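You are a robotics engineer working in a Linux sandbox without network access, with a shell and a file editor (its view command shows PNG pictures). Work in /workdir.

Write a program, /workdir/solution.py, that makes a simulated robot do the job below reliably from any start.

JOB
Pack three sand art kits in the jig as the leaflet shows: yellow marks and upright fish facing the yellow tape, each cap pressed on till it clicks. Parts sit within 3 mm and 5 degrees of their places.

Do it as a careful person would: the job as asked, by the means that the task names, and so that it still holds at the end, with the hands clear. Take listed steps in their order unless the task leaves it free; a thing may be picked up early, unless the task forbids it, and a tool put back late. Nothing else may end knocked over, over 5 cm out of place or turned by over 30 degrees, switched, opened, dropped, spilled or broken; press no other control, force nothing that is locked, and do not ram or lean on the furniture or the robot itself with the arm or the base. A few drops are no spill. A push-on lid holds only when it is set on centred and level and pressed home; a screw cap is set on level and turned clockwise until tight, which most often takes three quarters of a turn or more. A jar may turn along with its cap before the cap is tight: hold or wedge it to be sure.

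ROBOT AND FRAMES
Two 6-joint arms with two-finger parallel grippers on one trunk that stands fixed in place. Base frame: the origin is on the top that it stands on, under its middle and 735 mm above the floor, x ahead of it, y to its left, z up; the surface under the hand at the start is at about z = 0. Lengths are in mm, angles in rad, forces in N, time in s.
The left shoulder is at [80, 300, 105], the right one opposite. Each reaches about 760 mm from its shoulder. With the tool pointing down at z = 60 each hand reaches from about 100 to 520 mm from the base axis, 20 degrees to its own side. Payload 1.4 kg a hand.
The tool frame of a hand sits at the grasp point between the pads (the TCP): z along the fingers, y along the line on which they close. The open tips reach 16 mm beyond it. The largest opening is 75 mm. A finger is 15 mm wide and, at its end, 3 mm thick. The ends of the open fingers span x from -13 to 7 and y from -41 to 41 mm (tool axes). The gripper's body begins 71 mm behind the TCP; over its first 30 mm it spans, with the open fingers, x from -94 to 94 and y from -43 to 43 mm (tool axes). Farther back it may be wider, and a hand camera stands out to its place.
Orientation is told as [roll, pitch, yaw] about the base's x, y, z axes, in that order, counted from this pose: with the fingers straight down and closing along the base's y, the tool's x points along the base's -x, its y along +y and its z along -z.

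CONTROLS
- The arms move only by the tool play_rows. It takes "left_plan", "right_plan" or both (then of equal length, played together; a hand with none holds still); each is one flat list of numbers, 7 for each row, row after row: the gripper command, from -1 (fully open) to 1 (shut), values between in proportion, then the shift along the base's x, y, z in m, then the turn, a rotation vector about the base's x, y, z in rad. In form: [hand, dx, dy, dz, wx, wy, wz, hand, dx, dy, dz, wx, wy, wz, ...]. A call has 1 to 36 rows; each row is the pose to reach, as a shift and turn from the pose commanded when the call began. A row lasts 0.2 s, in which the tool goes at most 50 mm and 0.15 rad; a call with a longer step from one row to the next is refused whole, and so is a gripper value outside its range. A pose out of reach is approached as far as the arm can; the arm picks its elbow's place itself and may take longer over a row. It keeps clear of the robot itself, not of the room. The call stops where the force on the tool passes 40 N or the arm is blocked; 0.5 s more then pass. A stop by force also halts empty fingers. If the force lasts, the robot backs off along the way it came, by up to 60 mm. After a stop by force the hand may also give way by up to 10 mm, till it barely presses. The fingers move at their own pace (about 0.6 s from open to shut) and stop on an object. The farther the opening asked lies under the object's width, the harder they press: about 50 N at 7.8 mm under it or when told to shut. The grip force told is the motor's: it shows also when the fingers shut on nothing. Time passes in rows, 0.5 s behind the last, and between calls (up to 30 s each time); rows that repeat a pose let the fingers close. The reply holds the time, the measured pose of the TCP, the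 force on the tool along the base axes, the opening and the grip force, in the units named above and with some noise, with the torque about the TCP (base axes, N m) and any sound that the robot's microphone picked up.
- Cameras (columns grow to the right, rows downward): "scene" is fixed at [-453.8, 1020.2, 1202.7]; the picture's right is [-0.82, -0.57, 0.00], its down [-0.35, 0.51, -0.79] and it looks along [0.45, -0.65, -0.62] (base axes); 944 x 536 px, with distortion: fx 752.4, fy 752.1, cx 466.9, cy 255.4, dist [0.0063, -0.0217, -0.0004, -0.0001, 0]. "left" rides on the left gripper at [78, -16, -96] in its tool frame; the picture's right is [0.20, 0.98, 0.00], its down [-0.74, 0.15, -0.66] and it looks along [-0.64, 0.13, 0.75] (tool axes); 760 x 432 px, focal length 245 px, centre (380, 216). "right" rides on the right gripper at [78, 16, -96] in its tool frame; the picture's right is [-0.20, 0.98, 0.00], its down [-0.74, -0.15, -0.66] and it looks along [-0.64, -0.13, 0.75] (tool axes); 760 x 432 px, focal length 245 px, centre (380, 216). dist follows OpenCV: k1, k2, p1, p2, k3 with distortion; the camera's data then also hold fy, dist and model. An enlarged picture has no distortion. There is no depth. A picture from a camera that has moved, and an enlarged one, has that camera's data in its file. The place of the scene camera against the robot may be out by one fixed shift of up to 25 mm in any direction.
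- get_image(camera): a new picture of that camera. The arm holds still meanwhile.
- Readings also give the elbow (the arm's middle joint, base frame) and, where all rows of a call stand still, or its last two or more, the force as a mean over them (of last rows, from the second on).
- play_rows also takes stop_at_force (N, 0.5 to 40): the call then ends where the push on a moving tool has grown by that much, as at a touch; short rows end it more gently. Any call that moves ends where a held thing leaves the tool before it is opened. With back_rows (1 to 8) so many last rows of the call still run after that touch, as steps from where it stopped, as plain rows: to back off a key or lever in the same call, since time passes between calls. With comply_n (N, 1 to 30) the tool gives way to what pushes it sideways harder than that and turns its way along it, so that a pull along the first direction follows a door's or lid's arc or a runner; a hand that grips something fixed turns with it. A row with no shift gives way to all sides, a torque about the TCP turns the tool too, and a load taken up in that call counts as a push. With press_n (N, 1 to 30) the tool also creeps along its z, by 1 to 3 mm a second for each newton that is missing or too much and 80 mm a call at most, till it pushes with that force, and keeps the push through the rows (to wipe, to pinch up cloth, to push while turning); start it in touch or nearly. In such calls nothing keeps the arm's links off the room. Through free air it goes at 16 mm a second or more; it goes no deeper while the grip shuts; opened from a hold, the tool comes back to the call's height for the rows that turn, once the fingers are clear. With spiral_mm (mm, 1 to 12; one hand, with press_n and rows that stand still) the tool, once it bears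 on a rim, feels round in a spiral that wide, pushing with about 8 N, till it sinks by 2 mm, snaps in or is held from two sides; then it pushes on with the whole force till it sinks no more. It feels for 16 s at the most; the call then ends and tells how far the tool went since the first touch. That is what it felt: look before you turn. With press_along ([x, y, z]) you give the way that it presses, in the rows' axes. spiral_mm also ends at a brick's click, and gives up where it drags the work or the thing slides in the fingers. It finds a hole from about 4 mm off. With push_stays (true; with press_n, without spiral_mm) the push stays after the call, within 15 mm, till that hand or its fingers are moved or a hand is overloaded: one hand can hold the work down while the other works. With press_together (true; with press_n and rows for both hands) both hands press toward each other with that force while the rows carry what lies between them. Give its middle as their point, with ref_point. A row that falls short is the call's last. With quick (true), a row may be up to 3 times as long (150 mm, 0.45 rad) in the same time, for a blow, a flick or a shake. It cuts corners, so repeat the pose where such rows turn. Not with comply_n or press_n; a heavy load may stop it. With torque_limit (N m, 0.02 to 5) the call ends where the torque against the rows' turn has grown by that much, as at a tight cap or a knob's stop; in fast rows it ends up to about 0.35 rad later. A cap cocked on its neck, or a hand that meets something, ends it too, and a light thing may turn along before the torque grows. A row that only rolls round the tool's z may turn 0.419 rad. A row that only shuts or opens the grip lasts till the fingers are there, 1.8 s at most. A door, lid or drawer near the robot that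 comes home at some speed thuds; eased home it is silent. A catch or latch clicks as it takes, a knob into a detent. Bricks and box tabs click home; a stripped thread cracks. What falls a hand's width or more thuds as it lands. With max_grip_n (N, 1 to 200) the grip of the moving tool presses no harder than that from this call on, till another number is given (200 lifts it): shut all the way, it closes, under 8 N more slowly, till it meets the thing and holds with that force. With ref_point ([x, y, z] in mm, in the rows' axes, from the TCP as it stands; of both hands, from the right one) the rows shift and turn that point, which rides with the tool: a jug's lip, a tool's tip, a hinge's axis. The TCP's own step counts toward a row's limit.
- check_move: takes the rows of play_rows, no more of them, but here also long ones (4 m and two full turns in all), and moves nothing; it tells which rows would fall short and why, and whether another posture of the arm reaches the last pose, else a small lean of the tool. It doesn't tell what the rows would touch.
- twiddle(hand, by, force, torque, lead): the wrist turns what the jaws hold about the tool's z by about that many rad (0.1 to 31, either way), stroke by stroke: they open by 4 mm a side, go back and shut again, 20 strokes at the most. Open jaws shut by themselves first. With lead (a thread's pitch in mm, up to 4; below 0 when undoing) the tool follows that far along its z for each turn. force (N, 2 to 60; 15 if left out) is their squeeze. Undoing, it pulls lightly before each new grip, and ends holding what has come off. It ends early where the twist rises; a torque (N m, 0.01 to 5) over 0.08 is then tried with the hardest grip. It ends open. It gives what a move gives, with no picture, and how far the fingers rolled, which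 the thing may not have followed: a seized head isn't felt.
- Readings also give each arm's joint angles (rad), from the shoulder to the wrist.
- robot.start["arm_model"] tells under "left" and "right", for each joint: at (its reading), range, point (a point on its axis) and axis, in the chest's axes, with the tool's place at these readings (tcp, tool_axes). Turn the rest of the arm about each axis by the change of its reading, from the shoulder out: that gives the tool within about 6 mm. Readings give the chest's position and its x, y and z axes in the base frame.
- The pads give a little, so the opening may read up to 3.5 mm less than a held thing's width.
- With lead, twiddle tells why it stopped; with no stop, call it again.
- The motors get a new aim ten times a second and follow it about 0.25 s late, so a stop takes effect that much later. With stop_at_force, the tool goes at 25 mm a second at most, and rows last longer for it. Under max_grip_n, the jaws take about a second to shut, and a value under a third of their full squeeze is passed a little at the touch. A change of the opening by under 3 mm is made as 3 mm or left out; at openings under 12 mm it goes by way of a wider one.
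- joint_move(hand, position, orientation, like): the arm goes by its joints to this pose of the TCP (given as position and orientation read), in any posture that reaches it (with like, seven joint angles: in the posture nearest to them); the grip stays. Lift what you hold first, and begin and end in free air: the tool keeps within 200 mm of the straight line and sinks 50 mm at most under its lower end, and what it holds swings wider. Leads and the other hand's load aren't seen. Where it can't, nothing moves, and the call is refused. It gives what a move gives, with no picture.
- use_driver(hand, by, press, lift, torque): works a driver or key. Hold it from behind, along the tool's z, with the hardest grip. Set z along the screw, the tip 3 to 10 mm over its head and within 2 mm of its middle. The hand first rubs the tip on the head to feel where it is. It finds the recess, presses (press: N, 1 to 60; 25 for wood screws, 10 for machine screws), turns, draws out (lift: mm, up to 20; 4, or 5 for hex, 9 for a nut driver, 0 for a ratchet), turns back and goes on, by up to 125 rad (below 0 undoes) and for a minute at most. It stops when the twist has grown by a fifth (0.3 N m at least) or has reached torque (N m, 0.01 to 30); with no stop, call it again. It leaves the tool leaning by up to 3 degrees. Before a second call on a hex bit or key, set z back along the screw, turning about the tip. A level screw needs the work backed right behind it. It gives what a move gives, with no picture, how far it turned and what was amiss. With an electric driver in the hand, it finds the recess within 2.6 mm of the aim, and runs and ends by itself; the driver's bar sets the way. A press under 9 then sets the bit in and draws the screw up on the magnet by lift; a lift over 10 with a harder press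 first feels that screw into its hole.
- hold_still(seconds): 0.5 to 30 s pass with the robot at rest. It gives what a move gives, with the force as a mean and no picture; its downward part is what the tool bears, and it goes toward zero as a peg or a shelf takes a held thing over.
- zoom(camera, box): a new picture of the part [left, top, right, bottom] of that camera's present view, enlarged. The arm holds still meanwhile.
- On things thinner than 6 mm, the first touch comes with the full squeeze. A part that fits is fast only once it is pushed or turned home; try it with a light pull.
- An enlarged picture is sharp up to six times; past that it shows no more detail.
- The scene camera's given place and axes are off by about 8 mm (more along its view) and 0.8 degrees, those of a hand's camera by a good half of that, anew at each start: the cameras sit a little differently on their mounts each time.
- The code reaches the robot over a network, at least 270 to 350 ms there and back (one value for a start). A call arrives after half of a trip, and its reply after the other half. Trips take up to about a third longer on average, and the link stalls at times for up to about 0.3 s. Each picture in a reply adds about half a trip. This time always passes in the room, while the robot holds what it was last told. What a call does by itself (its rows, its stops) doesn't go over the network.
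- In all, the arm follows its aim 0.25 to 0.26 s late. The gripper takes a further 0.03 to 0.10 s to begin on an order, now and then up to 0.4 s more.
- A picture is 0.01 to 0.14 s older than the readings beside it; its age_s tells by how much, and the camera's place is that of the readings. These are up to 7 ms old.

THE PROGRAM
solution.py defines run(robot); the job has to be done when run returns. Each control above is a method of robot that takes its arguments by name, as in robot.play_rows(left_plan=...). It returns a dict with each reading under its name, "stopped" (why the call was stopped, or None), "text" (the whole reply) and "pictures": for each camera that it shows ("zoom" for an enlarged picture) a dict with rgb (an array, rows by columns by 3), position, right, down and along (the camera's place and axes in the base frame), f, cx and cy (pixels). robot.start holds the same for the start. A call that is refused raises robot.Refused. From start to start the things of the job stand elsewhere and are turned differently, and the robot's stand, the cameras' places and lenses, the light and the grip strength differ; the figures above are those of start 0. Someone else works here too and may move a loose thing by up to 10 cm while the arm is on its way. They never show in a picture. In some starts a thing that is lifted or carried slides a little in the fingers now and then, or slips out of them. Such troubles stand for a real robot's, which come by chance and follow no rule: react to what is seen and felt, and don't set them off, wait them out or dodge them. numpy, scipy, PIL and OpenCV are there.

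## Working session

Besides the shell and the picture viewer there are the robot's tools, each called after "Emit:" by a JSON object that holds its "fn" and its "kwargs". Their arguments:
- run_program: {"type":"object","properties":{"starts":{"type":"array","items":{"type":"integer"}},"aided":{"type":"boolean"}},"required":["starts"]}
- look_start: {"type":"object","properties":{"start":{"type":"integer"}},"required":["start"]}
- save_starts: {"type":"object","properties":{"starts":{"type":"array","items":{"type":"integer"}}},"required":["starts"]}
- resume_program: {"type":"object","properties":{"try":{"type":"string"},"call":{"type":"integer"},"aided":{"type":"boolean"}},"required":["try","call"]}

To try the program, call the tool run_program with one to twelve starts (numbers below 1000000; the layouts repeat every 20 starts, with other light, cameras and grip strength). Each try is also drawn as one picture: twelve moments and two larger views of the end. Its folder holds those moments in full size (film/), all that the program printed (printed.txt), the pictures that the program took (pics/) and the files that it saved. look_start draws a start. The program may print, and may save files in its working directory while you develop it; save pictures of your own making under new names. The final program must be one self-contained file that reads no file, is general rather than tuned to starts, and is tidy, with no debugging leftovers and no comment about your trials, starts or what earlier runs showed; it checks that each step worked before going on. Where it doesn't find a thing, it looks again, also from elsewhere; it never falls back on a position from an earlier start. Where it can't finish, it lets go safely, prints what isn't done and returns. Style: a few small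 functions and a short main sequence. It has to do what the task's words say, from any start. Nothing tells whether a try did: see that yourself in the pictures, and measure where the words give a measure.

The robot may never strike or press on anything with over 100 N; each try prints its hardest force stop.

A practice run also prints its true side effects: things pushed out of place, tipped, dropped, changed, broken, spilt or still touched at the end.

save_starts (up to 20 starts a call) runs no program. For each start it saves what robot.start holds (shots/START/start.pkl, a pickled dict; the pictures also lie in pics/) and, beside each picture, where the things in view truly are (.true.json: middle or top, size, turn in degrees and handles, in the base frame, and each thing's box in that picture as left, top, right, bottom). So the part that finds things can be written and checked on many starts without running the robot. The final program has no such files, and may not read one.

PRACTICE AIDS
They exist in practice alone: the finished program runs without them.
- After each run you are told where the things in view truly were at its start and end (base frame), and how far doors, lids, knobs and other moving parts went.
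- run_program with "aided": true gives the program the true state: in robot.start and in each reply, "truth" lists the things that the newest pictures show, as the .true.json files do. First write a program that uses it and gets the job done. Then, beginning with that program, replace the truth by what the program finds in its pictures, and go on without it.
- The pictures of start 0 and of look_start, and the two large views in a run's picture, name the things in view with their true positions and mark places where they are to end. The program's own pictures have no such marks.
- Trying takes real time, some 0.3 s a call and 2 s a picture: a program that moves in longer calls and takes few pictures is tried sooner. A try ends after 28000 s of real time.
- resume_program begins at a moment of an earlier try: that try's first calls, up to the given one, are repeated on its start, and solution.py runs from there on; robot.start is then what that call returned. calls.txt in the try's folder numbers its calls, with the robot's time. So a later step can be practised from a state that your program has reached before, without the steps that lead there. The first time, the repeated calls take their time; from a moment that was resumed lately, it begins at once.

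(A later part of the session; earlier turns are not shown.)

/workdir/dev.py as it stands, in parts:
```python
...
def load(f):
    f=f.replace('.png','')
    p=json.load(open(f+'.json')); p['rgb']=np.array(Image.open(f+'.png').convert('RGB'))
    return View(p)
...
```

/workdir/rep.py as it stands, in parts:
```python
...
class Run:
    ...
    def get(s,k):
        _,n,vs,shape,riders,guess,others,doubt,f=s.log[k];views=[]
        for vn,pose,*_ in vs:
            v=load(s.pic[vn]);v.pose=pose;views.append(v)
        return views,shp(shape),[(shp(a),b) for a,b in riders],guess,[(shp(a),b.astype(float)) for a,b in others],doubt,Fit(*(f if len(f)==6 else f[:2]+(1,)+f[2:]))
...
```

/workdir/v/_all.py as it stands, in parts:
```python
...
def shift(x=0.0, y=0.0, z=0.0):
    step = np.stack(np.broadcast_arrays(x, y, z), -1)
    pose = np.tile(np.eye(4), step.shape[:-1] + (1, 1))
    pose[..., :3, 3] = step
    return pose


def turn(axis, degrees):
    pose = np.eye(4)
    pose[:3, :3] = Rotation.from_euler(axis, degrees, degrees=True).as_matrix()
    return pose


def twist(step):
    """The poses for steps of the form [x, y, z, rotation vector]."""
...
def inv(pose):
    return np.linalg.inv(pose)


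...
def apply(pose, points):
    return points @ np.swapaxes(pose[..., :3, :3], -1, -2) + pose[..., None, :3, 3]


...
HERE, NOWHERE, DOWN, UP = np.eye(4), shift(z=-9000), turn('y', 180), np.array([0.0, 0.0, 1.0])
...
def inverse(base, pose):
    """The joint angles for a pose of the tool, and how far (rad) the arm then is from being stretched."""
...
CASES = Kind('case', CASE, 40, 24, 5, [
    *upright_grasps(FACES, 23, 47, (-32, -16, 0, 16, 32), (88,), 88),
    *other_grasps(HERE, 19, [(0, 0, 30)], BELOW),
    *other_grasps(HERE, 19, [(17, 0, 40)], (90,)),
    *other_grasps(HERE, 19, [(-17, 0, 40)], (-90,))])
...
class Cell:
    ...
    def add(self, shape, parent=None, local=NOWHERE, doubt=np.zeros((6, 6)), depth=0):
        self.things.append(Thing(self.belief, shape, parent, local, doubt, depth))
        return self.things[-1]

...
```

View /workdir/runs/021_start38/film.png

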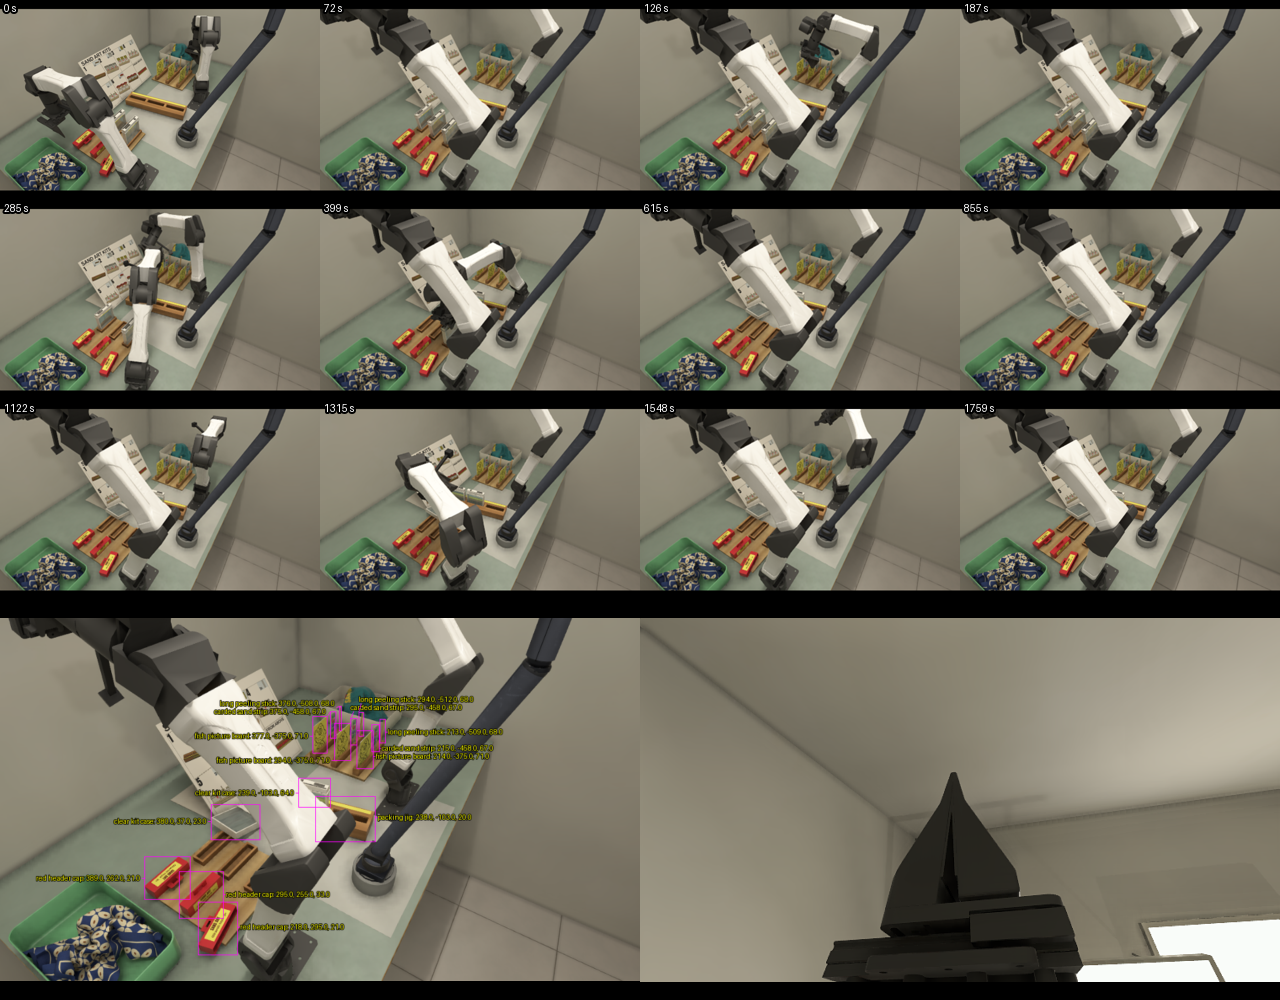

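```bash
cd /workdir && for d in runs/019* runs/02*; do s=${d##*start}; echo "$((s%20)) ${d#runs/} $(grep -o "#[0-9]* a [a-z]* has slid\|#[0-9]* a part slipped" $d/printed.txt 2>/dev/null| tr '\n' ';')"; done | sort -n | awk 'NF>2'; echo; cat runs/019*/log.txt runs/02*/log.txt | grep '>> put .* case' | awk '{print $5}' | sort -n | uniq -c | tr '\n' ';'; echo; python - <<'EOF'
from dev import *
for g in (31,91):
    p=CASES.pose[g];print(g,p[:3,3],'z',p[:3,2],'y',p[:3,1])
EOF
grep -n '>> \|gap=2[0-3]\..*max_grip' runs/021_start38/log.txt | head -24 | cut -c1-150
```

```text
0 022_start40 #914 a cap has slid;
6 023_start46 #864 a cap has slid;#930 a cap has slid;#997 a cap has slid;#1040 a cap has slid;#1181 a cap has slid;#1202 a cap has slid;
12 021_start32 #752 a cap has slid;
15 021_start35 #778 a part slipped;
18 019_start18 #192 a part slipped;#346 a case has slid;
18 021_start38 #197 a part slipped;

      2 5;      5 8;      3 18;      2 27;     10 30;     25 31;      7 32;      3 42;      2 65;      1 67;      6 72;      2 73;      1 80;     10 83;     15 84;      1 90;      4 91;      1 92;      1 93;      3 94;     25 95;      3 96;      1 105;
31 [ 0.  0. 88.] z [ 0.12  0.   -0.99] y [0. 1. 0.]
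91 [ 0.  0. 88.] z [ 0.37 -0.   -0.93] y [-0. -1.  0.]
1:>> survey 
4:>> locate    
87:>> locate    
108:>> take  left case CASE[293. 135.  11.] 91 
124:#66 t=246 left rows=1 d=[0. 0. 0.] p=[296.5 135.3  96. ] f=[1.3 0.6 0.2] gap=21.5 {'max_grip_n': 40} 
133:>> put left case 91
181:>> take  left case CASE[372. 134.  11.] 65 
199:#109 t=325 left rows=1 d=[0. 0. 0.] p=[374.1 102.7  94.7] f=[0.2 0.6 0.8] gap=21.5 {'max_grip_n': 40} 
208:>> put left case 65
257:>> take  right case CASE[212. 135.  11.] 97 
273:#151 t=396 right rows=1 d=[0. 0. 0.] p=[216.  147.5 102.4] f=[0.8 0.6 1.2] gap=21.8 {'max_grip_n': 40} 
282:>> hand_over  right left 128
289:>> take  left case CASE[446.  54. 393.] 128 
307:>> hand_over  left right 31
317:>> take  right case CASE[394.  96. 296.] 31 
333:#193 t=470 right rows=1 d=[0. 0. 0.] p=[366.7  18.3 297.9] f=[ 0.3 -1.2  0.2] gap=21.8 {'max_grip_n': 40} 
336:>> put right case 31
341:>> take_stock  case
366:>> locate    
391:>> take_stock  case
421:>> take_stock  case
452:>> take_stock  case
455:>> locate    
555:>> take_stock  case
```

```bash
cd /workdir && cat rep.py | head -50; python - <<'EOF'
import pickle,numpy as np
from dev import *
np.set_printoptions(precision=1,suppress=True,linewidth=200)
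for run,n in (('019_start18',192),('021_start38',197)):
    L=pickle.load(open(f'runs/{run}/log.pkl','rb'))
    plays=[l for l in L if l[0]=='play' and l[2]=='right' and l[1]<=n]
    a,b=plays[-2],plays[-1]
    P=shift(*a[5]['position'])@turn('xyz',np.degrees(a[5]['orientation']))@DOWN
    print(run,b[6])
    for i,r in enumerate(b[3]):
        T=twist(np.r_[0,0,0,r[4:]])@P;T[:3,3]=P[:3,3]+r[1:4]*1000
        C=T@inv(CASES.pose[31]);c=apply(C,np.array([[-47,0,0],[47,0,0]]))
        j=inverse(np.array([60,-300,105.]),T)[0]
        print(i+1,T[:3,3],'z',T[:3,2].round(2),'foot',c[0],c[1],j.round(2))
    print({k:v for k,v in b[5].items()})
    tr=[l for l in L if l[0]=='truth' and l[1]>n]
    seen=set()
    for l in tr:
        for t in l[2]:
            s=(t['name'],tuple(t.get('middle',t.get('top',()))))
            if ('case' in t['name'] or 'leaf' in t['name']) and s not in seen and len(seen)<7: seen.add(s);print(l[1],t)
EOF
```

```text
"""replay of logged fits: python rep.py RUN idx idx ... -> v/a.png"""
from dev import *
import sys
def shp(r): return globals().get(r,LINK) if isinstance(r,str) else fingers(r)
class Run:
    def __init__(s,name):
        s.dir=glob.glob(f'/workdir/runs/{name}*')[0] if not os.path.isdir(name) else name;s.log=pickle.load(open(s.dir+'/log.pkl','rb'))
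        calls=[int(l.split()[0][1:]) for l in open(s.dir+'/log.txt') if l.startswith('#') and l.split()[1] in('get_image','zoom')]
        files=sorted([f for f in glob.glob(s.dir+'/pics/*.png') if not os.path.basename(f).startswith('000')],key=lambda f:int(os.path.basename(f).split('_')[0]))
        s.pic=dict(zip(calls,files))
    def get(s,k):
        _,n,vs,shape,riders,guess,others,doubt,f=s.log[k];views=[]
        for vn,pose,*_ in vs:
            v=load(s.pic[vn]);v.pose=pose;views.append(v)
        return views,shp(shape),[(shp(a),b) for a,b in riders],guess,[(shp(a),b.astype(float)) for a,b in others],doubt,Fit(*(f if len(f)==6 else f[:2]+(1,)+f[2:]))
    def show(s,k,guess=False,pose=None,z=1):
        views,shape,riders,g,others,doubt,f=s.get(k);W=shape.carrying(riders)
        im=draw(views[0],[(W,f.pose if pose is None else pose)],others,k=z)
        if guess:
            m=outline(views[0],W,g,others,1,300)[0]
            for p in (views[0].pixels(apply(inv(views[0].pose)@g,m))+.5)*z-.5: cv2.circle(im,tuple((p*16).astype(int)),10,(255,0,255),-1,cv2.LINE_AA,4)
        cv2.putText(im,f'{k} #{s.log[k][1]} {s.log[k][3]} {f.merit:.2f}',(5,20),0,.6,(255,0,0),2);return im
if __name__=='__main__':
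    r=Run(sys.argv[1]);ks=[a for a in sys.argv[2:]]
    ims=[r.show(int(k.rstrip('g')),k.endswith('g')) for k in ks]
    save(ims,'v/a.png',min(len(ims),2 if len(ims)<=4 else 3),1.0 if len(ims)<=4 else .85)
019_start18 stopped in row 13 (right hand): the held thing left the tool; the commanded pose is now the measured one
1 [376.1  44.  339.5] z [0.1 1.  0.1] foot [441.  119.3 331.4] [355.7 137.9 366.1] [ 0.6 -0.1  2.1 -0.7  0.8 -1.1]
2 [373.7  48.6 327.9] z [0.2 1.  0.1] foot [437.3 123.4 310.6] [356.7 143.1 354.7] [ 0.7 -0.1  2.1 -0.6  0.8 -1. ]
3 [370.   52.4 316.2] z [0.2 1.  0.1] foot [431.4 126.5 289.7] [356.6 147.7 342.5] [ 0.7 -0.1  2.1 -0.5  0.7 -0.9]
4 [365.2  55.6 304.2] z [0.2 1.  0. ] foot [423.6 128.3 268.8] [355.6 151.6 329.5] [ 0.7 -0.1  2.1 -0.4  0.7 -0.8]
5 [359.1  57.9 292.2] z [ 0.2  1.  -0. ] foot [413.7 128.9 248.3] [353.6 154.7 315.7] [ 0.7 -0.1  2.1 -0.3  0.7 -0.8]
6 [351.9  59.3 280.2] z [ 0.2  1.  -0.1] foot [402.1 128.1 228.2] [350.5 156.8 301.4] [ 0.7 -0.1  2.1 -0.3  0.6 -0.7]
7 [343.5  59.8 268.4] z [ 0.2  1.  -0.1] foot [388.6 125.9 208.9] [346.2 157.9 286.5] [ 0.7 -0.1  2.  -0.2  0.6 -0.6]
8 [334.1  59.2 256.9] z [ 0.2  1.  -0.2] foot [373.6 122.3 190.4] [341.  157.7 271.1] [ 0.8 -0.1  2.  -0.1  0.6 -0.6]
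9 [323.7  57.7 245.8] z [ 0.2  0.9 -0.2] foot [357.1 117.2 173. ] [334.6 156.4 255.5] [ 0.8 -0.1  2.  -0.   0.5 -0.5]
10 [312.3  55.  235.2] z [ 0.2  0.9 -0.3] foot [339.3 110.7 156.9] [327.2 153.6 239.6] [ 0.8 -0.1  2.   0.1  0.5 -0.4]
11 [300.2  51.2 225.1] z [ 0.2  0.9 -0.4] foot [320.4 102.7 142.1] [318.7 149.2 223.7] [ 0.8 -0.2  2.   0.2  0.5 -0.3]
12 [287.3  46.3 215.7] z [ 0.2  0.9 -0.4] foot [300.6  93.2 128.7] [309.3 143.3 207.8] [ 0.8 -0.2  2.   0.2  0.4 -0.3]
13 [273.7  40.2 207.1] z [ 0.2  0.8 -0.5] foot [280.2  82.4 117. ] [298.9 135.5 192.2] [ 0.9 -0.2  2.   0.3  0.4 -0.2]
14 [259.7  32.8 199.4] z [ 0.2  0.8 -0.6] foot [259.2  70.2 106.9] [287.7 125.9 177. ] [ 0.9 -0.2  2.   0.4  0.4 -0.1]
15 [245.2  24.3 192.5] z [ 0.2  0.8 -0.6] foot [238.   56.7  98.4] [275.7 114.4 162.3] [ 0.9 -0.2  1.9  0.5  0.3 -0. ]
{'position': [280.2, 42.8, 210.8], 'orientation': [0.043, -1.079, 1.288], 'contact_force': [1.0, 0.4, -0.7], 'wrist_torque': [-0.01, -0.01, -0.02], 'finger_gap': 0.0, 'finger_force': 41.9, 'joint angles': [0.853, -0.164, 0.0, 1.97, 0.309, 1.148, -0.22], 'elbow': [44.8, -317.0, 365.1], "joints allow a turn about the tool's z of": [2.269, -1.745]}
193 {'name': 'clear kit case', 'centre': [323.0, 42.0, 53.0], 'size': [98.0, 23.0, 108.0], 'yaw': -90.0, 'tilt': 95, 'foot_top_z': [-1.0, 106.0]}
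021_start38 stopped in row 14 (right hand): the held thing left the tool; the commanded pose is now the measured one
1 [365.   24.7 288.6] z [0.2 1.  0.1] foot [432.4  97.4 277.4] [348.7 119.9 313.8] [ 0.6 -0.1  2.3 -0.8  0.8 -1.1]
2 [361.9  30.6 279.1] z [0.2 1.  0.1] foot [427.3 103.2 258.7] [348.5 126.1 304.5] [ 0.6 -0.1  2.3 -0.7  0.7 -1. ]
3 [357.6  35.9 269.4] z [0.2 1.  0.1] foot [420.  107.9 240.1] [347.2 131.9 294.5] [ 0.7 -0.2  2.3 -0.6  0.7 -0.9]
4 [351.9  40.4 259.8] z [0.2 1.  0. ] foot [410.7 111.5 221.8] [344.9 136.9 284. ] [ 0.7 -0.2  2.3 -0.6  0.7 -0.8]
5 [345.3  44.  250.6] z [ 0.2  1.  -0. ] foot [399.7 113.8 204.6] [341.7 141.1 273.3] [ 0.7 -0.2  2.3 -0.5  0.7 -0.8]
6 [338.9  46.4 243. ] z [ 0.2  1.  -0.1] foot [389.2 114.8 190.7] [338.2 144.  264. ] [ 0.7 -0.2  2.2 -0.4  0.6 -0.7]
7 [332.9  48.  236.8] z [ 0.2  1.  -0.1] foot [379.4 115.  179.3] [334.7 145.9 255.9] [ 0.7 -0.2  2.2 -0.3  0.6 -0.7]
8 [327.2  49.1 231.4] z [ 0.2  1.  -0.1] foot [370.3 114.6 169.7] [331.2 147.2 248.7] [ 0.8 -0.2  2.2 -0.3  0.6 -0.6]
9 [321.8  49.7 226.6] z [ 0.2  1.  -0.2] foot [361.5 113.8 161.2] [327.8 148.1 242. ] [ 0.8 -0.2  2.2 -0.2  0.6 -0.6]
10 [316.4  50.  222.2] z [ 0.2  1.  -0.2] foot [353.  112.7 153.7] [324.4 148.6 235.7] [ 0.8 -0.2  2.2 -0.2  0.6 -0.5]
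11 [311.3  50.1 218. ] z [ 0.2  0.9 -0.2] foot [344.7 111.3 146.6] [321.  148.8 229.5] [ 0.8 -0.2  2.2 -0.2  0.6 -0.5]
12 [306.1  50.  213.9] z [ 0.2  0.9 -0.3] foot [336.4 109.6 139.9] [317.6 148.7 223.3] [ 0.8 -0.2  2.2 -0.1  0.5 -0.5]
13 [301.   49.7 209.9] z [ 0.2  0.9 -0.3] foot [328.2 107.7 133.5] [314.1 148.3 217.1] [ 0.8 -0.2  2.2 -0.1  0.5 -0.4]
14 [295.7  49.1 206.1] z [ 0.2  0.9 -0.3] foot [319.7 105.5 127.3] [310.4 147.7 210.8] [ 0.8 -0.2  2.2 -0.   0.5 -0.4]
15 [290.2  48.3 202.3] z [ 0.2  0.9 -0.3] foot [310.8 102.9 121.4] [306.5 146.7 204.5] [ 0.8 -0.2  2.1  0.   0.5 -0.3]
16 [284.2  47.2 198.5] z [ 0.2  0.9 -0.4] foot [301.4  99.9 115.6] [302.1 145.4 197.9] [ 0.8 -0.2  2.1  0.1  0.5 -0.3]
17 [277.6  45.8 194.7] z [ 0.2  0.9 -0.4] foot [291.2  96.4 109.8] [297.2 143.5 190.9] [ 0.8 -0.2  2.1  0.1  0.5 -0.3]
18 [270.3  43.9 190.7] z [ 0.2  0.9 -0.4] foot [279.8  92.2 103.9] [291.7 141.1 183.3] [ 0.9 -0.2  2.1  0.1  0.4 -0.2]
{'position': [297.2, 50.4, 206.8], 'orientation': [-0.593, -1.195, 1.977], 'contact_force': [0.0, -0.5, 1.0], 'wrist_torque': [-0.03, 0.02, -0.03], 'finger_gap': 0.0, 'finger_force': 41.5, 'joint angles': [0.822, -0.194, 0.0, 2.164, -0.047, 1.07, -0.393], 'elbow': [39.0, -322.0, 364.0], "joints allow a turn about the tool's z of": [2.443, -1.571]}
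198 {'name': 'clear kit case', 'centre': [380.0, 37.0, 23.0], 'size': [98.0, 23.0, 108.0], 'yaw': -6.0, 'tilt': 105, 'foot_top_z': [-2.0, 48.0]}
```

```bash
cd /workdir && cat mockall.sh && bash mockall.sh 2>&1 | tail -22 | cut -c1-200
```

```text
export OMP_NUM_THREADS=1 OPENBLAS_NUM_THREADS=1; cd /workdir; (python mock.py 0 1 2 3 4 5 6 7 8 9 > v/mock1.txt 2>&1 & python mock.py 10 11 12 13 14 15 16 17 18 19 > v/mock2.txt 2>&1; wait); cat v/mock1.txt v/mock2.txt | grep -v "^  File\|^    \|^cpu\|^Setback" | sed 's/Traceback.*/TB/' | paste -sd' ' | sed 's/ \([0-9]*:\)/\n\1/g; s/  */ /g' | cut -c1-200
0: cpu 34 rss 155 t=1420 pics 301 handovers 6 setbacks [] done 15
1: cpu 42 rss 186 t=1384 pics 287 handovers 7 setbacks [] done 15
2: cpu 23 rss 213 t=1046 pics 247 handovers 1 setbacks [] done 15
3: cpu 28 rss 239 t=1166 pics 253 handovers 2 setbacks [] done 15
4: cpu 35 rss 239 t=1119 pics 253 handovers 2 setbacks [] done 15
5: cpu 37 rss 242 ['#154 no free way'] t=1202 pics 275 handovers 5 setbacks ['no free way'] done 15
6: cpu 26 rss 270 ['#417 the hands have no place to meet'] t=1316 pics 280 handovers 7 setbacks ['the hands have no place to meet'] done 15
7: cpu 26 rss 270 t=1128 pics 265 handovers 4 setbacks [] done 15
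8: cpu 31 rss 272 t=1103 pics 253 handovers 2 setbacks [] done 15
9: cpu 31 rss 298 ['#777 the hands have no place to meet'] t=1213 pics 280 handovers 7 setbacks ['the hands have no place to meet'] done 15
10: cpu 27 rss 154 t=1021 pics 253 handovers 2 setbacks [] done 15
11: cpu 23 rss 184 t=1083 pics 247 handovers 1 setbacks [] done 15
12: cpu 26 rss 210 t=1191 pics 265 handovers 4 setbacks [] done 15
13: cpu 25 rss 238 t=1217 pics 271 handovers 5 setbacks [] done 15
14: cpu 30 rss 238 t=1268 pics 289 handovers 8 setbacks [] done 15
15: cpu 27 rss 242 t=1314 pics 293 handovers 8 setbacks [] done 15
16: cpu 25 rss 269 t=1166 pics 259 handovers 3 setbacks [] done 15
17: cpu 30 rss 269 t=1060 pics 247 handovers 1 setbacks [] done 15
18: cpu 26 rss 277 t=1160 pics 265 handovers 4 setbacks [] done 15
19: cpu 30 rss 299 t=1225 pics 265 handovers 4 setbacks [] done 15
```

Emit:
{"fn": "run_program", "kwargs": {"starts": [54,55,56,57,58,59,60,61]}}

```text
start 54: the program ran to its end; ended at 1671 s after 921 calls; force stops 0; side effects: none; picture: runs/024_start54/film.png
truly, at the start (base frame, mm): packing jig middle [318.0, 174.0, 20.0], turned -150.0 degrees; clear kit case middle [265.0, 387.0, 65.0], turned -90.0 degrees; fish picture board middle [264.0, -125.0, 71.0], turned -90.0 degrees; carded sand strip middle [265.0, -208.0, 67.0], turned -90.0 degrees; long peeling stick middle [263.0, -259.0, 68.0], turned -90.0 degrees; clear kit case middle [345.0, 387.0, 65.0], turned -90.0 degrees; fish picture board middle [344.0, -125.0, 71.0], turned -90.0 degrees; carded sand strip middle [345.0, -208.0, 67.0], turned -90.0 degrees; long peeling stick middle [344.0, -262.0, 68.0], turned -90.0 degrees; clear kit case middle [425.0, 387.0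, 65.0], turned -90.0 degrees; fish picture board middle [427.0, -125.0, 71.0], turned -90.0 degrees; carded sand strip middle [425.0, -208.0, 67.0], turned -90.0 degrees; long peeling stick middle [426.0, -258.0, 68.0], turned -90.0 degrees; red header cap middle [265.0, 505.0, 33.0], turned -90.0 degrees; red header cap middle [332.0, 515.0, 21.0], turned 82.0 degrees; red header cap middle [444.0, 492.0, 21.0], turned 155.0 degrees
truly, at the end (base frame, mm): packing jig middle [318.0, 174.0, 20.0], turned -150.0 degrees; clear kit case middle [414.0, 229.0, 64.0], turned -150.0 degrees; clear kit case middle [318.0, 175.0, 64.0], turned -150.0 degrees; clear kit case middle [223.0, 120.0, 64.0], turned -150.0 degrees; fish picture board middle [319.0, 170.0, 73.0], turned -150.0 degrees; red header cap middle [414.0, 229.0, 128.0], turned -150.0 degrees; red header cap middle [223.0, 120.0, 128.0], turned -150.0 degrees; red header cap middle [318.0, 175.0, 128.0], turned 30.0 degrees
cpu 170 rss 296 ['#663 a stick has slid in the fingers']

start 55: the program ran to its end; ended at 1782 s after 650 calls; force stops 0; side effects: none; picture: runs/024_start55/film.png
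truly, at the start (base frame, mm): packing jig middle [251.0, -104.0, 20.0], turned 35.0 degrees; clear kit case middle [211.0, 135.0, 65.0], turned -92.0 degrees; fish picture board middle [214.0, -375.0, 71.0], turned -90.0 degrees; carded sand strip middle [215.0, -458.0, 67.0], turned -90.0 degrees; long peeling stick middle [213.0, -509.0, 68.0], turned -90.0 degrees; clear kit case middle [291.0, 132.0, 65.0], turned -92.0 degrees; fish picture board middle [294.0, -375.0, 71.0], turned -90.0 degrees; carded sand strip middle [295.0, -458.0, 67.0], turned -90.0 degrees; long peeling stick middle [294.0, -512.0, 68.0], turned -90.0 degrees; clear kit case middle [370.0, 130.0, 65.0], turned -92.0 degrees; fish picture board middle [377.0, -375.0, 71.0], turned -90.0 degrees; carded sand strip middle [375.0, -458.0, 67.0], turned -90.0 degrees; long peeling stick middle [376.0, -508.0, 68.0], turned -90.0 degrees; red header cap middle [219.0, 232.0, 21.0], turned 9.0 degrees; red header cap middle [294.0, 250.0, 33.0], turned -92.0 degrees; red header cap middle [403.0, 235.0, 21.0], turned -163.0 degrees
truly, at the end (base frame, mm): packing jig middle [251.0, -104.0, 20.0], turned 35.0 degrees; clear kit case middle [161.0, -167.0, 64.0], turned 35.0 degrees; fish picture board middle [249.0, -99.0, 73.0], turned 36.0 degrees; carded sand strip middle [215.0, -458.0, 67.0], turned -90.0 degrees; long peeling stick middle [213.0, -509.0, 68.0], turned -90.0 degrees; clear kit case middle [252.0, -104.0, 64.0], turned 35.0 degrees; fish picture board middle [159.0, -161.0, 73.0], turned 35.0 degrees; carded sand strip middle [295.0, -458.0, 67.0], turned -90.0 degrees; long peeling stick middle [294.0, -512.0, 68.0], turned -90.0 degrees; clear kit case middle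 [342.0, -40.0, 64.0], turned 35.0 degrees; fish picture board middle [375.0, -198.0, 1.0], turned 22.0 degrees; carded sand strip middle [375.0, -458.0, 67.0], turned -90.0 degrees; long peeling stick middle [376.0, -508.0, 68.0], turned -90.0 degrees; red header cap middle [219.0, 232.0, 21.0], turned 9.0 degrees; red header cap middle [294.0, 250.0, 33.0], turned -92.0 degrees; red header cap middle [403.0, 235.0, 21.0], turned -163.0 degrees
Gave up: no board can be brought to its place.  Not packed: 1 x board, 3 x strip, 3 x stick, 3 x cap.
cpu 352 rss 345 ['#349 a part slipped out of the fingers', '#411 no board can be brought to its place', '#426 no board can be brought to its place', '#438 no board can be brought to its place', '#490 no board can be brought to its place', '#505 no board can be brought to its place', '#521 no board can be brought to its place', '#538 no board can be brought to its place', '#553 no board can be brought to its place', '#606 no board can be brought to its place', '#620 no board can be brought to its place', '#636 no board can be brought to its place', '#649 no board can be brought to its place']

start 56: the program ran to its end; ended at 1419 s after 837 calls; force stops 0; side effects: none; picture: runs/024_start56/film.png
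truly, at the start (base frame, mm): packing jig middle [245.0, -53.0, 20.0], turned 12.0 degrees; clear kit case middle [224.0, 136.0, 65.0], turned -95.0 degrees; fish picture board middle [214.0, -375.0, 71.0], turned -90.0 degrees; carded sand strip middle [215.0, -458.0, 67.0], turned -90.0 degrees; long peeling stick middle [213.0, -509.0, 68.0], turned -90.0 degrees; clear kit case middle [304.0, 129.0, 65.0], turned -95.0 degrees; fish picture board middle [294.0, -375.0, 71.0], turned -90.0 degrees; carded sand strip middle [295.0, -458.0, 67.0], turned -90.0 degrees; long peeling stick middle [294.0, -512.0, 68.0], turned -90.0 degrees; clear kit case middle [383.0, 123.0, 65.0], turned -95.0 degrees; fish picture board middle [377.0, -375.0, 71.0], turned -90.0 degrees; carded sand strip middle [375.0, -458.0, 67.0], turned -90.0 degrees; long peeling stick middle [376.0, -508.0, 68.0], turned -90.0 degrees; red header cap middle [243.0, 286.0, 21.0], turned 78.0 degrees; red header cap middle [311.0, 283.0, 21.0], turned -92.0 degrees; red header cap middle [410.0, 270.0, 21.0], turned 88.0 degrees
truly, at the end (base frame, mm): packing jig middle [245.0, -53.0, 20.0], turned 12.0 degrees; clear kit case middle [138.0, -76.0, 64.0], turned 12.0 degrees; fish picture board middle [245.0, -47.0, 73.0], turned 12.0 degrees; clear kit case middle [353.0, -30.0, 64.0], turned 13.0 degrees; fish picture board middle [135.0, -70.0, 73.0], turned 13.0 degrees; clear kit case middle [246.0, -53.0, 64.0], turned 12.0 degrees; fish picture board middle [351.0, -25.0, 73.0], turned 13.0 degrees; red header cap middle [138.0, -75.0, 129.0], turned -167.0 degrees; red header cap middle [246.0, -53.0, 128.0], turned 12.0 degrees; red header cap middle [353.0, -30.0, 128.0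], turned 13.0 degrees
cpu 147 rss 291

start 57: the program ran to its end; ended at 1392 s after 793 calls; force stops 0; side effects: none; picture: runs/024_start57/film.png
truly, at the start (base frame, mm): packing jig middle [238.0, -22.0, 20.0], turned -10.0 degrees; clear kit case middle [225.0, 137.0, 65.0], turned -88.0 degrees; fish picture board middle [214.0, -375.0, 71.0], turned -90.0 degrees; carded sand strip middle [215.0, -458.0, 67.0], turned -90.0 degrees; long peeling stick middle [213.0, -509.0, 68.0], turned -90.0 degrees; clear kit case middle [305.0, 140.0, 65.0], turned -88.0 degrees; fish picture board middle [294.0, -375.0, 71.0], turned -90.0 degrees; carded sand strip middle [295.0, -458.0, 67.0], turned -90.0 degrees; long peeling stick middle [294.0, -512.0, 68.0], turned -90.0 degrees; clear kit case middle [385.0, 143.0, 65.0], turned -88.0 degrees; fish picture board middle [377.0, -375.0, 71.0], turned -90.0 degrees; carded sand strip middle [375.0, -458.0, 67.0], turned -90.0 degrees; long peeling stick middle [376.0, -508.0, 68.0], turned -90.0 degrees; red header cap middle [220.0, 255.0, 33.0], turned -88.0 degrees; red header cap middle [300.0, 258.0, 33.0], turned -88.0 degrees; red header cap middle [418.0, 317.0, 21.0], turned 141.0 degrees
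truly, at the end (base frame, mm): packing jig middle [238.0, -22.0, 20.0], turned -10.0 degrees; clear kit case middle [131.0, -3.0, 64.0], turned -10.0 degrees; fish picture board middle [131.0, 2.0, 73.0], turned -10.0 degrees; clear kit case middle [239.0, -23.0, 64.0], turned -10.0 degrees; fish picture board middle [348.0, -37.0, 73.0], turned -10.0 degrees; clear kit case middle [347.0, -42.0, 64.0], turned -10.0 degrees; fish picture board middle [241.0, -19.0, 73.0], turned -10.0 degrees; red header cap middle [239.0, -23.0, 128.0], turned -10.0 degrees; red header cap middle [131.0, -3.0, 128.0], turned 169.0 degrees; red header cap middle [347.0, -42.0, 128.0], turned 169.0 degrees
cpu 147 rss 294

start 58: the program ran to its end; ended at 1607 s after 906 calls; force stops 0; side effects: none; picture: runs/024_start58/film.png
truly, at the start (base frame, mm): packing jig middle [238.0, -103.0, 20.0], turned 11.0 degrees; clear kit case middle [215.0, 137.0, 65.0], turned -90.0 degrees; fish picture board middle [214.0, -375.0, 71.0], turned -90.0 degrees; carded sand strip middle [215.0, -458.0, 67.0], turned -90.0 degrees; long peeling stick middle [213.0, -509.0, 68.0], turned -90.0 degrees; clear kit case middle [295.0, 137.0, 65.0], turned -90.0 degrees; fish picture board middle [294.0, -375.0, 71.0], turned -90.0 degrees; carded sand strip middle [295.0, -458.0, 67.0], turned -90.0 degrees; long peeling stick middle [294.0, -512.0, 68.0], turned -90.0 degrees; clear kit case middle [375.0, 137.0, 65.0], turned -90.0 degrees; fish picture board middle [377.0, -375.0, 71.0], turned -90.0 degrees; carded sand strip middle [375.0, -458.0, 67.0], turned -90.0 degrees; long peeling stick middle [376.0, -508.0, 68.0], turned -90.0 degrees; red header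 cap middle [218.0, 295.0, 21.0], turned 105.0 degrees; red header cap middle [295.0, 255.0, 33.0], turned -90.0 degrees; red header cap middle [389.0, 262.0, 21.0], turned -89.0 degrees
truly, at the end (base frame, mm): packing jig middle [238.0, -103.0, 20.0], turned 11.0 degrees; clear kit case middle [130.0, -123.0, 64.0], turned 11.0 degrees; fish picture board middle [238.0, -97.0, 73.0], turned 12.0 degrees; clear kit case middle [347.0, -82.0, 64.0], turned 11.0 degrees; fish picture board middle [346.0, -76.0, 73.0], turned 11.0 degrees; clear kit case middle [238.0, -103.0, 64.0], turned 11.0 degrees; fish picture board middle [128.0, -117.0, 73.0], turned 11.0 degrees; red header cap middle [238.0, -103.0, 128.0], turned 10.0 degrees; red header cap middle [347.0, -82.0, 128.0], turned -169.0 degrees; red header cap middle [130.0, -123.0, 128.0], turned -169.0 degrees
cpu 171 rss 293 ['#233 a case would not go in']

start 59: the program ran to its end; ended at 1482 s after 794 calls; force stops 0; side effects: none; picture: runs/024_start59/film.png
truly, at the start (base frame, mm): packing jig middle [251.0, -25.0, 20.0], turned 172.0 degrees; clear kit case middle [214.0, 146.0, 65.0], turned -91.0 degrees; fish picture board middle [214.0, -375.0, 71.0], turned -90.0 degrees; carded sand strip middle [215.0, -458.0, 67.0], turned -90.0 degrees; long peeling stick middle [213.0, -509.0, 68.0], turned -90.0 degrees; clear kit case middle [294.0, 145.0, 65.0], turned -91.0 degrees; fish picture board middle [294.0, -375.0, 71.0], turned -90.0 degrees; carded sand strip middle [295.0, -458.0, 67.0], turned -90.0 degrees; long peeling stick middle [294.0, -512.0, 68.0], turned -90.0 degrees; clear kit case middle [374.0, 143.0, 65.0], turned -91.0 degrees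; fish picture board middle [377.0, -375.0, 71.0], turned -90.0 degrees; carded sand strip middle [375.0, -458.0, 67.0], turned -90.0 degrees; long peeling stick middle [376.0, -508.0, 68.0], turned -90.0 degrees; red header cap middle [216.0, 264.0, 33.0], turned -91.0 degrees; red header cap middle [312.0, 283.0, 21.0], turned -90.0 degrees; red header cap middle [376.0, 261.0, 33.0], turned -91.0 degrees
truly, at the end (base frame, mm): packing jig middle [251.0, -25.0, 20.0], turned 172.0 degrees; clear kit case middle [361.0, -40.0, 64.0], turned 172.0 degrees; fish picture board middle [139.0, -16.0, 73.0], turned 172.0 degrees; carded sand strip middle [163.0, -10.0, 69.0], turned 172.0 degrees; long peeling stick middle [335.0, -32.0, 70.0], turned -10.0 degrees; clear kit case middle [141.0, -10.0, 64.0], turned 172.0 degrees; fish picture board middle [250.0, -30.0, 73.0], turned 172.0 degrees; carded sand strip middle [275.0, -24.0, 69.0], turned 172.0 degrees; long peeling stick middle [114.0, -4.0, 70.0], turned 81.0 degrees; clear kit case middle [252.0, -24.0, 64.0], turned 172.0 degrees; fish picture board middle [359.0, -45.0, 73.0], turned 172.0 degrees; carded sand strip middle [385.0, -40.0, 69.0], turned 172.0 degrees; long peeling stick middle [225.0, -18.0, 70.0], turned -29.0 degrees; red header cap middle [141.0, -10.0, 128.0], turned -8.0 degrees; red header cap middle [361.0, -40.0, 128.0], turned -8.0 degrees; red header cap middle [252.0, -24.0, 128.0], turned 173.0 degrees
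cpu 137 rss 323

start 60: the program ran to its end; ended at 2070 s after 1013 calls; force stops 0; side effects: none; picture: runs/024_start60/film.png
truly, at the start (base frame, mm): packing jig middle [253.0, -101.0, 20.0], turned 89.0 degrees; clear kit case middle [215.0, 137.0, 65.0], turned -90.0 degrees; fish picture board middle [214.0, -375.0, 71.0], turned -90.0 degrees; carded sand strip middle [215.0, -458.0, 67.0], turned -90.0 degrees; long peeling stick middle [213.0, -509.0, 68.0], turned -90.0 degrees; clear kit case middle [295.0, 137.0, 65.0], turned -90.0 degrees; fish picture board middle [294.0, -375.0, 71.0], turned -90.0 degrees; carded sand strip middle [295.0, -458.0, 67.0], turned -90.0 degrees; long peeling stick middle [294.0, -512.0, 68.0], turned -90.0 degrees; clear kit case middle [375.0, 137.0, 65.0], turned -90.0 degrees; fish picture board middle [377.0, -375.0, 71.0], turned -90.0 degrees; carded sand strip middle [375.0, -458.0, 67.0], turned -90.0 degrees; long peeling stick middle [376.0, -508.0, 68.0], turned -90.0 degrees; red header cap middle [215.0, 255.0, 33.0], turned -90.0 degrees; red header cap middle [302.0, 293.0, 21.0], turned 113.0 degrees; red header cap middle [360.0, 296.0, 21.0], turned -93.0 degrees
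truly, at the end (base frame, mm): packing jig middle [253.0, -101.0, 20.0], turned 89.0 degrees; clear kit case middle [251.0, -212.0, 64.0], turned 89.0 degrees; fish picture board middle [251.0, 10.0, 73.0], turned 89.0 degrees; carded sand strip middle [256.0, -123.0, 69.0], turned 87.0 degrees; long peeling stick middle [254.0, -183.0, 70.0], turned -2.0 degrees; clear kit case middle [253.0, -101.0, 64.0], turned 89.0 degrees; fish picture board middle [248.0, -102.0, 73.0], turned 89.0 degrees; carded sand strip middle [257.0, -10.0, 69.0], turned 89.0 degrees; long peeling stick middle [258.0, -73.0, 70.0], turned 89.0 degrees; clear kit case middle [256.0, 10.0, 64.0], turned 89.0 degrees; fish picture board middle [246.0, -211.0, 73.0], turned 89.0 degrees; carded sand strip middle [254.0, -235.0, 69.0], turned 92.0 degrees; red header cap middle [256.0, 10.0, 128.0], turned -91.0 degrees; red header cap middle [251.0, -212.0, 128.0], turned -91.0 degrees; red header cap middle [253.0, -101.0, 128.0], turned -91.0 degrees
cpu 196 rss 299 ['#944 the hands have no place to meet']

start 61: the program ran to its end; ended at 1625 s after 899 calls; force stops 0; side effects: none; picture: runs/024_start61/film.png
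truly, at the start (base frame, mm): packing jig middle [263.0, 152.0, 20.0], turned 61.0 degrees; clear kit case middle [217.0, 395.0, 65.0], turned -91.0 degrees; fish picture board middle [214.0, -125.0, 71.0], turned -90.0 degrees; carded sand strip middle [215.0, -208.0, 67.0], turned -90.0 degrees; long peeling stick middle [213.0, -259.0, 68.0], turned -90.0 degrees; clear kit case middle [297.0, 394.0, 65.0], turned -91.0 degrees; fish picture board middle [294.0, -125.0, 71.0], turned -90.0 degrees; carded sand strip middle [295.0, -208.0, 67.0], turned -90.0 degrees; long peeling stick middle [294.0, -262.0, 68.0], turned -90.0 degrees; clear kit case middle [377.0, 393.0, 65.0], turned -91.0 degrees; fish picture board middle [377.0, -125.0, 71.0], turned -90.0 degrees; carded sand strip middle [375.0, -208.0, 67.0], turned -90.0 degrees; long peeling stick middle [376.0, -258.0, 68.0], turned -90.0 degrees; red header cap middle [218.0, 513.0, 33.0], turned -91.0 degrees; red header cap middle [325.0, 524.0, 21.0], turned 99.0 degrees; red header cap middle [402.0, 542.0, 21.0], turned -144.0 degrees
truly, at the end (base frame, mm): packing jig middle [263.0, 152.0, 20.0], turned 61.0 degrees; clear kit case middle [210.0, 56.0, 64.0], turned 61.0 degrees; fish picture board middle [259.0, 155.0, 73.0], turned 61.0 degrees; carded sand strip middle [311.0, 228.0, 69.0], turned 61.0 degrees; long peeling stick middle [333.0, 273.0, 70.0], turned 72.0 degrees; clear kit case middle [263.0, 152.0, 64.0], turned 61.0 degrees; fish picture board middle [314.0, 252.0, 73.0], turned 61.0 degrees; long peeling stick middle [278.0, 175.0, 70.0], turned 27.0 degrees; clear kit case middle [317.0, 248.0, 64.0], turned 61.0 degrees; fish picture board middle [206.0,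 58.0, 73.0], turned 61.0 degrees; red header cap middle [210.0, 56.0, 128.0], turned 61.0 degrees; red header cap middle [263.0, 152.0, 128.0], turned -119.0 degrees; red header cap middle [318.0, 249.0, 129.0], turned -119.0 degrees
cpu 166 rss 304
```

```bash
cd /workdir && r=024_start55; grep -n -B42 -A3 'slipped out' runs/$r/log.txt | grep -v 'fit\[\|zoom\|get_image' | cut -c1-190 | head -30; grep 'find' runs/$r/log.txt | grep BOARD | cut -c1-200 | head -12; echo; r=021_start35;  grep -n -B30 -A3 'slipped out' runs/$r/log.txt | grep -v 'fit\[\|zoom\|get_image' | cut -c1-190 | head -20
```

```text
550-#324 t=658 right rows=1 d=[-0.06 -0.07 10.  ] p=[ 162.6 -166.2  159. ] f=[ 0.3 -1.  -1. ] gap=30.0  
551-#325 t=663 left rows=21 d=[213.38 292.41 389.08] p=[362.7 294.4 622.7] f=[ 0.1 -0.4 -1.6] gap=43.5  
552-#326 t=668 right rows=18 d=[ 20.89 -14.47  89.51] p=[ 184.5 -178.3  248.6] f=[-1.7  0.4 -3.1] gap=30.0  
560-      inspect right 30.31924546606486 0.43478516
561-      skew False 1.4308783471767947
562->> take  right board BOARD[ 379. -373.   12.] 78 
563-#329 t=671 right rows=1 d=[0. 0. 0.] p=[ 184.3 -177.8  249. ] f=[ 0.5 -0.5  0.5] gap=30.0 {'max_grip_n': 200} 
564-#330 t=676 right rows=17 d=[ 77.47 -55.15 -30.08] p=[ 260.1 -235.2  219.6] f=[-0.3  0.3 -0.6] gap=30.0  
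565-#331 t=680 right rows=17 d=[ 109.29 -118.56  -53.76] p=[ 369.5 -351.6  165.7] f=[-0.8  0.5 -1.3] gap=30.0  
571-#334 t=683 right rows=2 d=[  6.51  -3.34 -10.68] p=[ 376.1 -356.9  155.4] f=[-1.5 -0.1  0.1] gap=30.0  
574-#336 t=685 right rows=4 d=[ -1.45 -13.36 -58.38] p=[ 376.8 -368.4   98.2] f=[-2.6  0.7 -0.4] gap=30.0  
577-#338 t=687 right rows=1 d=[-2.35 -2.92 -7.31] p=[ 373.9 -372.4   91.1] f=[0.  0.3 1.1] gap=30.0  
578-#339 t=688 right rows=1 d=[ 0.45  0.04 -4.01] p=[ 375.6 -372.8   88.2] f=[2.4 0.  0.9] gap=30.0  
579-#340 t=689 right rows=1 d=[0. 0. 0.] p=[ 374.6 -372.8   86.5] f=[-0.4  0.2  1.7] gap=1.1 {'max_grip_n': 50} 
580-#341 t=690 right rows=1 d=[-0.03  0.01  4.  ] p=[ 374.3 -372.7   87.5] f=[ 2.7 -0.3 -0.9] gap=1.1  
581-#342 t=692 right rows=3 d=[ 0.21 -0.08 10.01] p=[ 374.5 -373.    95.8] f=[ 0.1  1.  -0.6] gap=1.1  
582-#343 t=693 right rows=3 d=[-0.03  0.23  8.77] p=[ 374.2 -373.   104.2] f=[ 0.2  0.3 -2.2] gap=1.1  
583-#344 t=694 right rows=2 d=[0.22 0.23 7.43] p=[ 374.2 -373.4  112.2] f=[ 0.4  0.8 -1. ] gap=1.1  
584-#345 t=696 right rows=2 d=[0.17 0.64 6.48] p=[ 374.3 -372.9  118.5] f=[-0.6  0.1 -0.6] gap=1.1  
585-#346 t=697 right rows=2 d=[0.02 0.15 7.23] p=[ 373.4 -372.9  126.4] f=[-2.9  1.2 -2.4] gap=1.1  
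588-#348 t=699 right rows=1 d=[ 0.81  0.17 13.88] p=[ 375.8 -373.7  141.1] f=[-1.8  0.2 -2. ] gap=1.1  
589->> put right board 78
590-#349 t=701 right rows=20 d=[-126.62  267.18   92.17] p=[ 363.4 -260.2  174.4] f=[ 2.  -0.7  1.2] gap=0.0  {'stopped': 'stopped in row 7 (right hand): the held thing left the tool; the co
591-   TEXT stopped in row 7 (right hand): the held thing left the tool; the commanded pose is now the measured one
592:!! SETBACK a part slipped out of the fingers
593->> take_stock  board
594-#350 t=705 right rows=17 d=[ -1.78 -44.86 446.71] p=[ 363.6 -303.5  619.6] f=[ 1.1 -0.8  2.2] gap=0.0  
595-#351 t=711 right rows=22 d=[-101.74  154.43 -387.02] p=[ 262.4 -150.8  234.6] f=[ 1.4 -1.1  0.9] gap=0.0  
    find scene BOARD False [(0.4, 664), (0.33, 659), (0.31, 668), (0.27, 662)] [    0.     0. -9000.] 0.0 [0. 0. 1.]
    find right BOARD True [(0.96, 692), (0.96, 691), (0.96, 690), (0.96, 689)] [ 357.62 -140.07    6.  ] -157.2 [ 0. -1. -0.]
    find right BOARD True [(0.93, 713), (0.93, 712), (0.93, 711), (0.93, 710)] [ 402.68 -247.91    1.88] 22.7 [-0.01 -1.   -0.01]
    find right BOARD True [(0.96, 853), (0.96, 852), (0.96, 851), (0.96, 850)] [ 358.13 -140.78    3.24] -157.2 [ 0.01 -1.   -0.02]
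    find right BOARD True [(0.92, 932), (0.92, 927), (0.91, 934), (0.9, 935)] [ 403.21 -247.79    2.15] 22.6 [-0.01 -1.   -0.01]
    find right BOARD True [(0.96, 1177), (0.96, 1176), (0.96, 1175), (0.96, 1174)] [ 356.44 -140.9     3.99] -157.2 [-0.   -1.   -0.01]
    find right BOARD True [(0.95, 1260), (0.95, 1259), (0.95, 1252), (0.94, 1262)] [ 357.5  -140.66    1.7 ] -157.4 [-0.01 -1.    0.  ]
    find right BOARD True [(0.9, 1346), (0.9, 1345), (0.9, 1333), (0.89, 1347)] [ 402.91 -248.42    2.55] 22.6 [ 0.01 -1.    0.  ]
    find right BOARD True [(0.88, 1436), (0.88, 1435), (0.88, 1434), (0.88, 1433)] [ 358.09 -140.63    1.76] -157.4 [ 0.01 -1.    0.01]
    find right BOARD True [(0.92, 1520), (0.92, 1519), (0.92, 1518), (0.92, 1517)] [ 402.4  -247.63    3.33] 22.6 [ 0.   -1.   -0.02]
    find right BOARD True [(0.96, 1765), (0.96, 1764), (0.96, 1763), (0.96, 1762)] [ 403.19 -249.95    3.18] 22.4 [ 0.01 -1.   -0.  ]
    find right BOARD True [(0.96, 1848), (0.96, 1847), (0.96, 1846), (0.96, 1845)] [ 403.04 -249.57    4.7 ] 22.4 [ 0.   -1.   -0.02]

1306->> take  right cap CAP[232.  10. 536.] 32 
1307-#764 t=1418 right rows=1 d=[0. 0. 0.] p=[ 120.3 -117.6  453.1] f=[0.5 0.6 0.8] gap=37.7 {'max_grip_n': 200} 
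1308-#765 t=1421 right rows=7 d=[66.44 68.71 17.65] p=[183.  -55.1 475.4] f=[-0.7  0.7  0.2] gap=37.7  
1313-#768 t=1424 right rows=2 d=[19.81 21.18  5.  ] p=[204.9 -28.7 473.4] f=[-1.2  0.6 -1.8] gap=37.7  
1316-#770 t=1426 right rows=3 d=[15.81 15.92 28.37] p=[219.5 -11.1 497. ] f=[-2.3 -1.1 -2.4] gap=37.7  
1319-#772 t=1428 right rows=2 d=[ 5.65  8.86 16.24] p=[222.1   1.2 510. ] f=[-2.4 -1.7 -5.2] gap=37.7  
1320-#773 t=1429 right rows=2 d=[ 5.67 11.41 17.99] p=[223.7  15.  525.2] f=[-4.2 -3.2 -4.6] gap=37.7  
1321-#774 t=1431 right rows=1 d=[0. 0. 0.] p=[221.4   8.8 535.2] f=[-0.4 -2.4  1.2] gap=2.4 {'max_grip_n': 45} {'stopped': 'stopped in row 1 (right hand): the held thing left the tool; the c
1322-   TEXT stopped in row 1 (right hand): the held thing left the tool; the commanded pose is now the measured one
1323-!! SETBACK stopped in row 1 (right hand): the held thing left the tool; the commanded pose is now the measured one
1324->> take_stock  cap
1325-#775 t=1435 right rows=14 d=[121.66 -67.79  15.52] p=[267.8  -9.2 536.2] f=[-16.5   6.9  -7.9] gap=2.7  
1326-!! HALTED right
1327-#776 t=1438 right rows=16 d=[  95.44 -297.18   84.42] p=[309.9 -22.  542.1] f=[ 2.6 -2.7  2.5] gap=2.4  {'stopped': 'stopped in row 7 (right hand): the force on the tool passed its limi
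1328-   TEXT stops so far: 1, the hardest at 40 N | stopped in row 7 (right hand): the force on the tool passed its limit at 40 N (the readings are from after the stop); the commanded pose i
1329-!! SETBACK stopped in row 7 (right hand): the force on the tool passed its limit at 40 N (the readings are from after the stop); the commanded pose is now the measured one
1330->> take_stock  cap
1331-#777 t=1441 right rows=13 d=[  53.34 -284.38   78.52] p=[ 355.3 -290.   607.7] f=[-0.4  1.   0.7] gap=2.4  {'stops so far': '1, the hardest at 40 N'}
1332-#778 t=1444 left rows=9 d=[104.69 253.61 115.13] p=[363.7 297.9 630.4] f=[ 0.2  0.7 -4.7] gap=0.0  {'stops so far': '1, the hardest at 40 N'}
1333:!! SETBACK a part slipped out of the fingers
```

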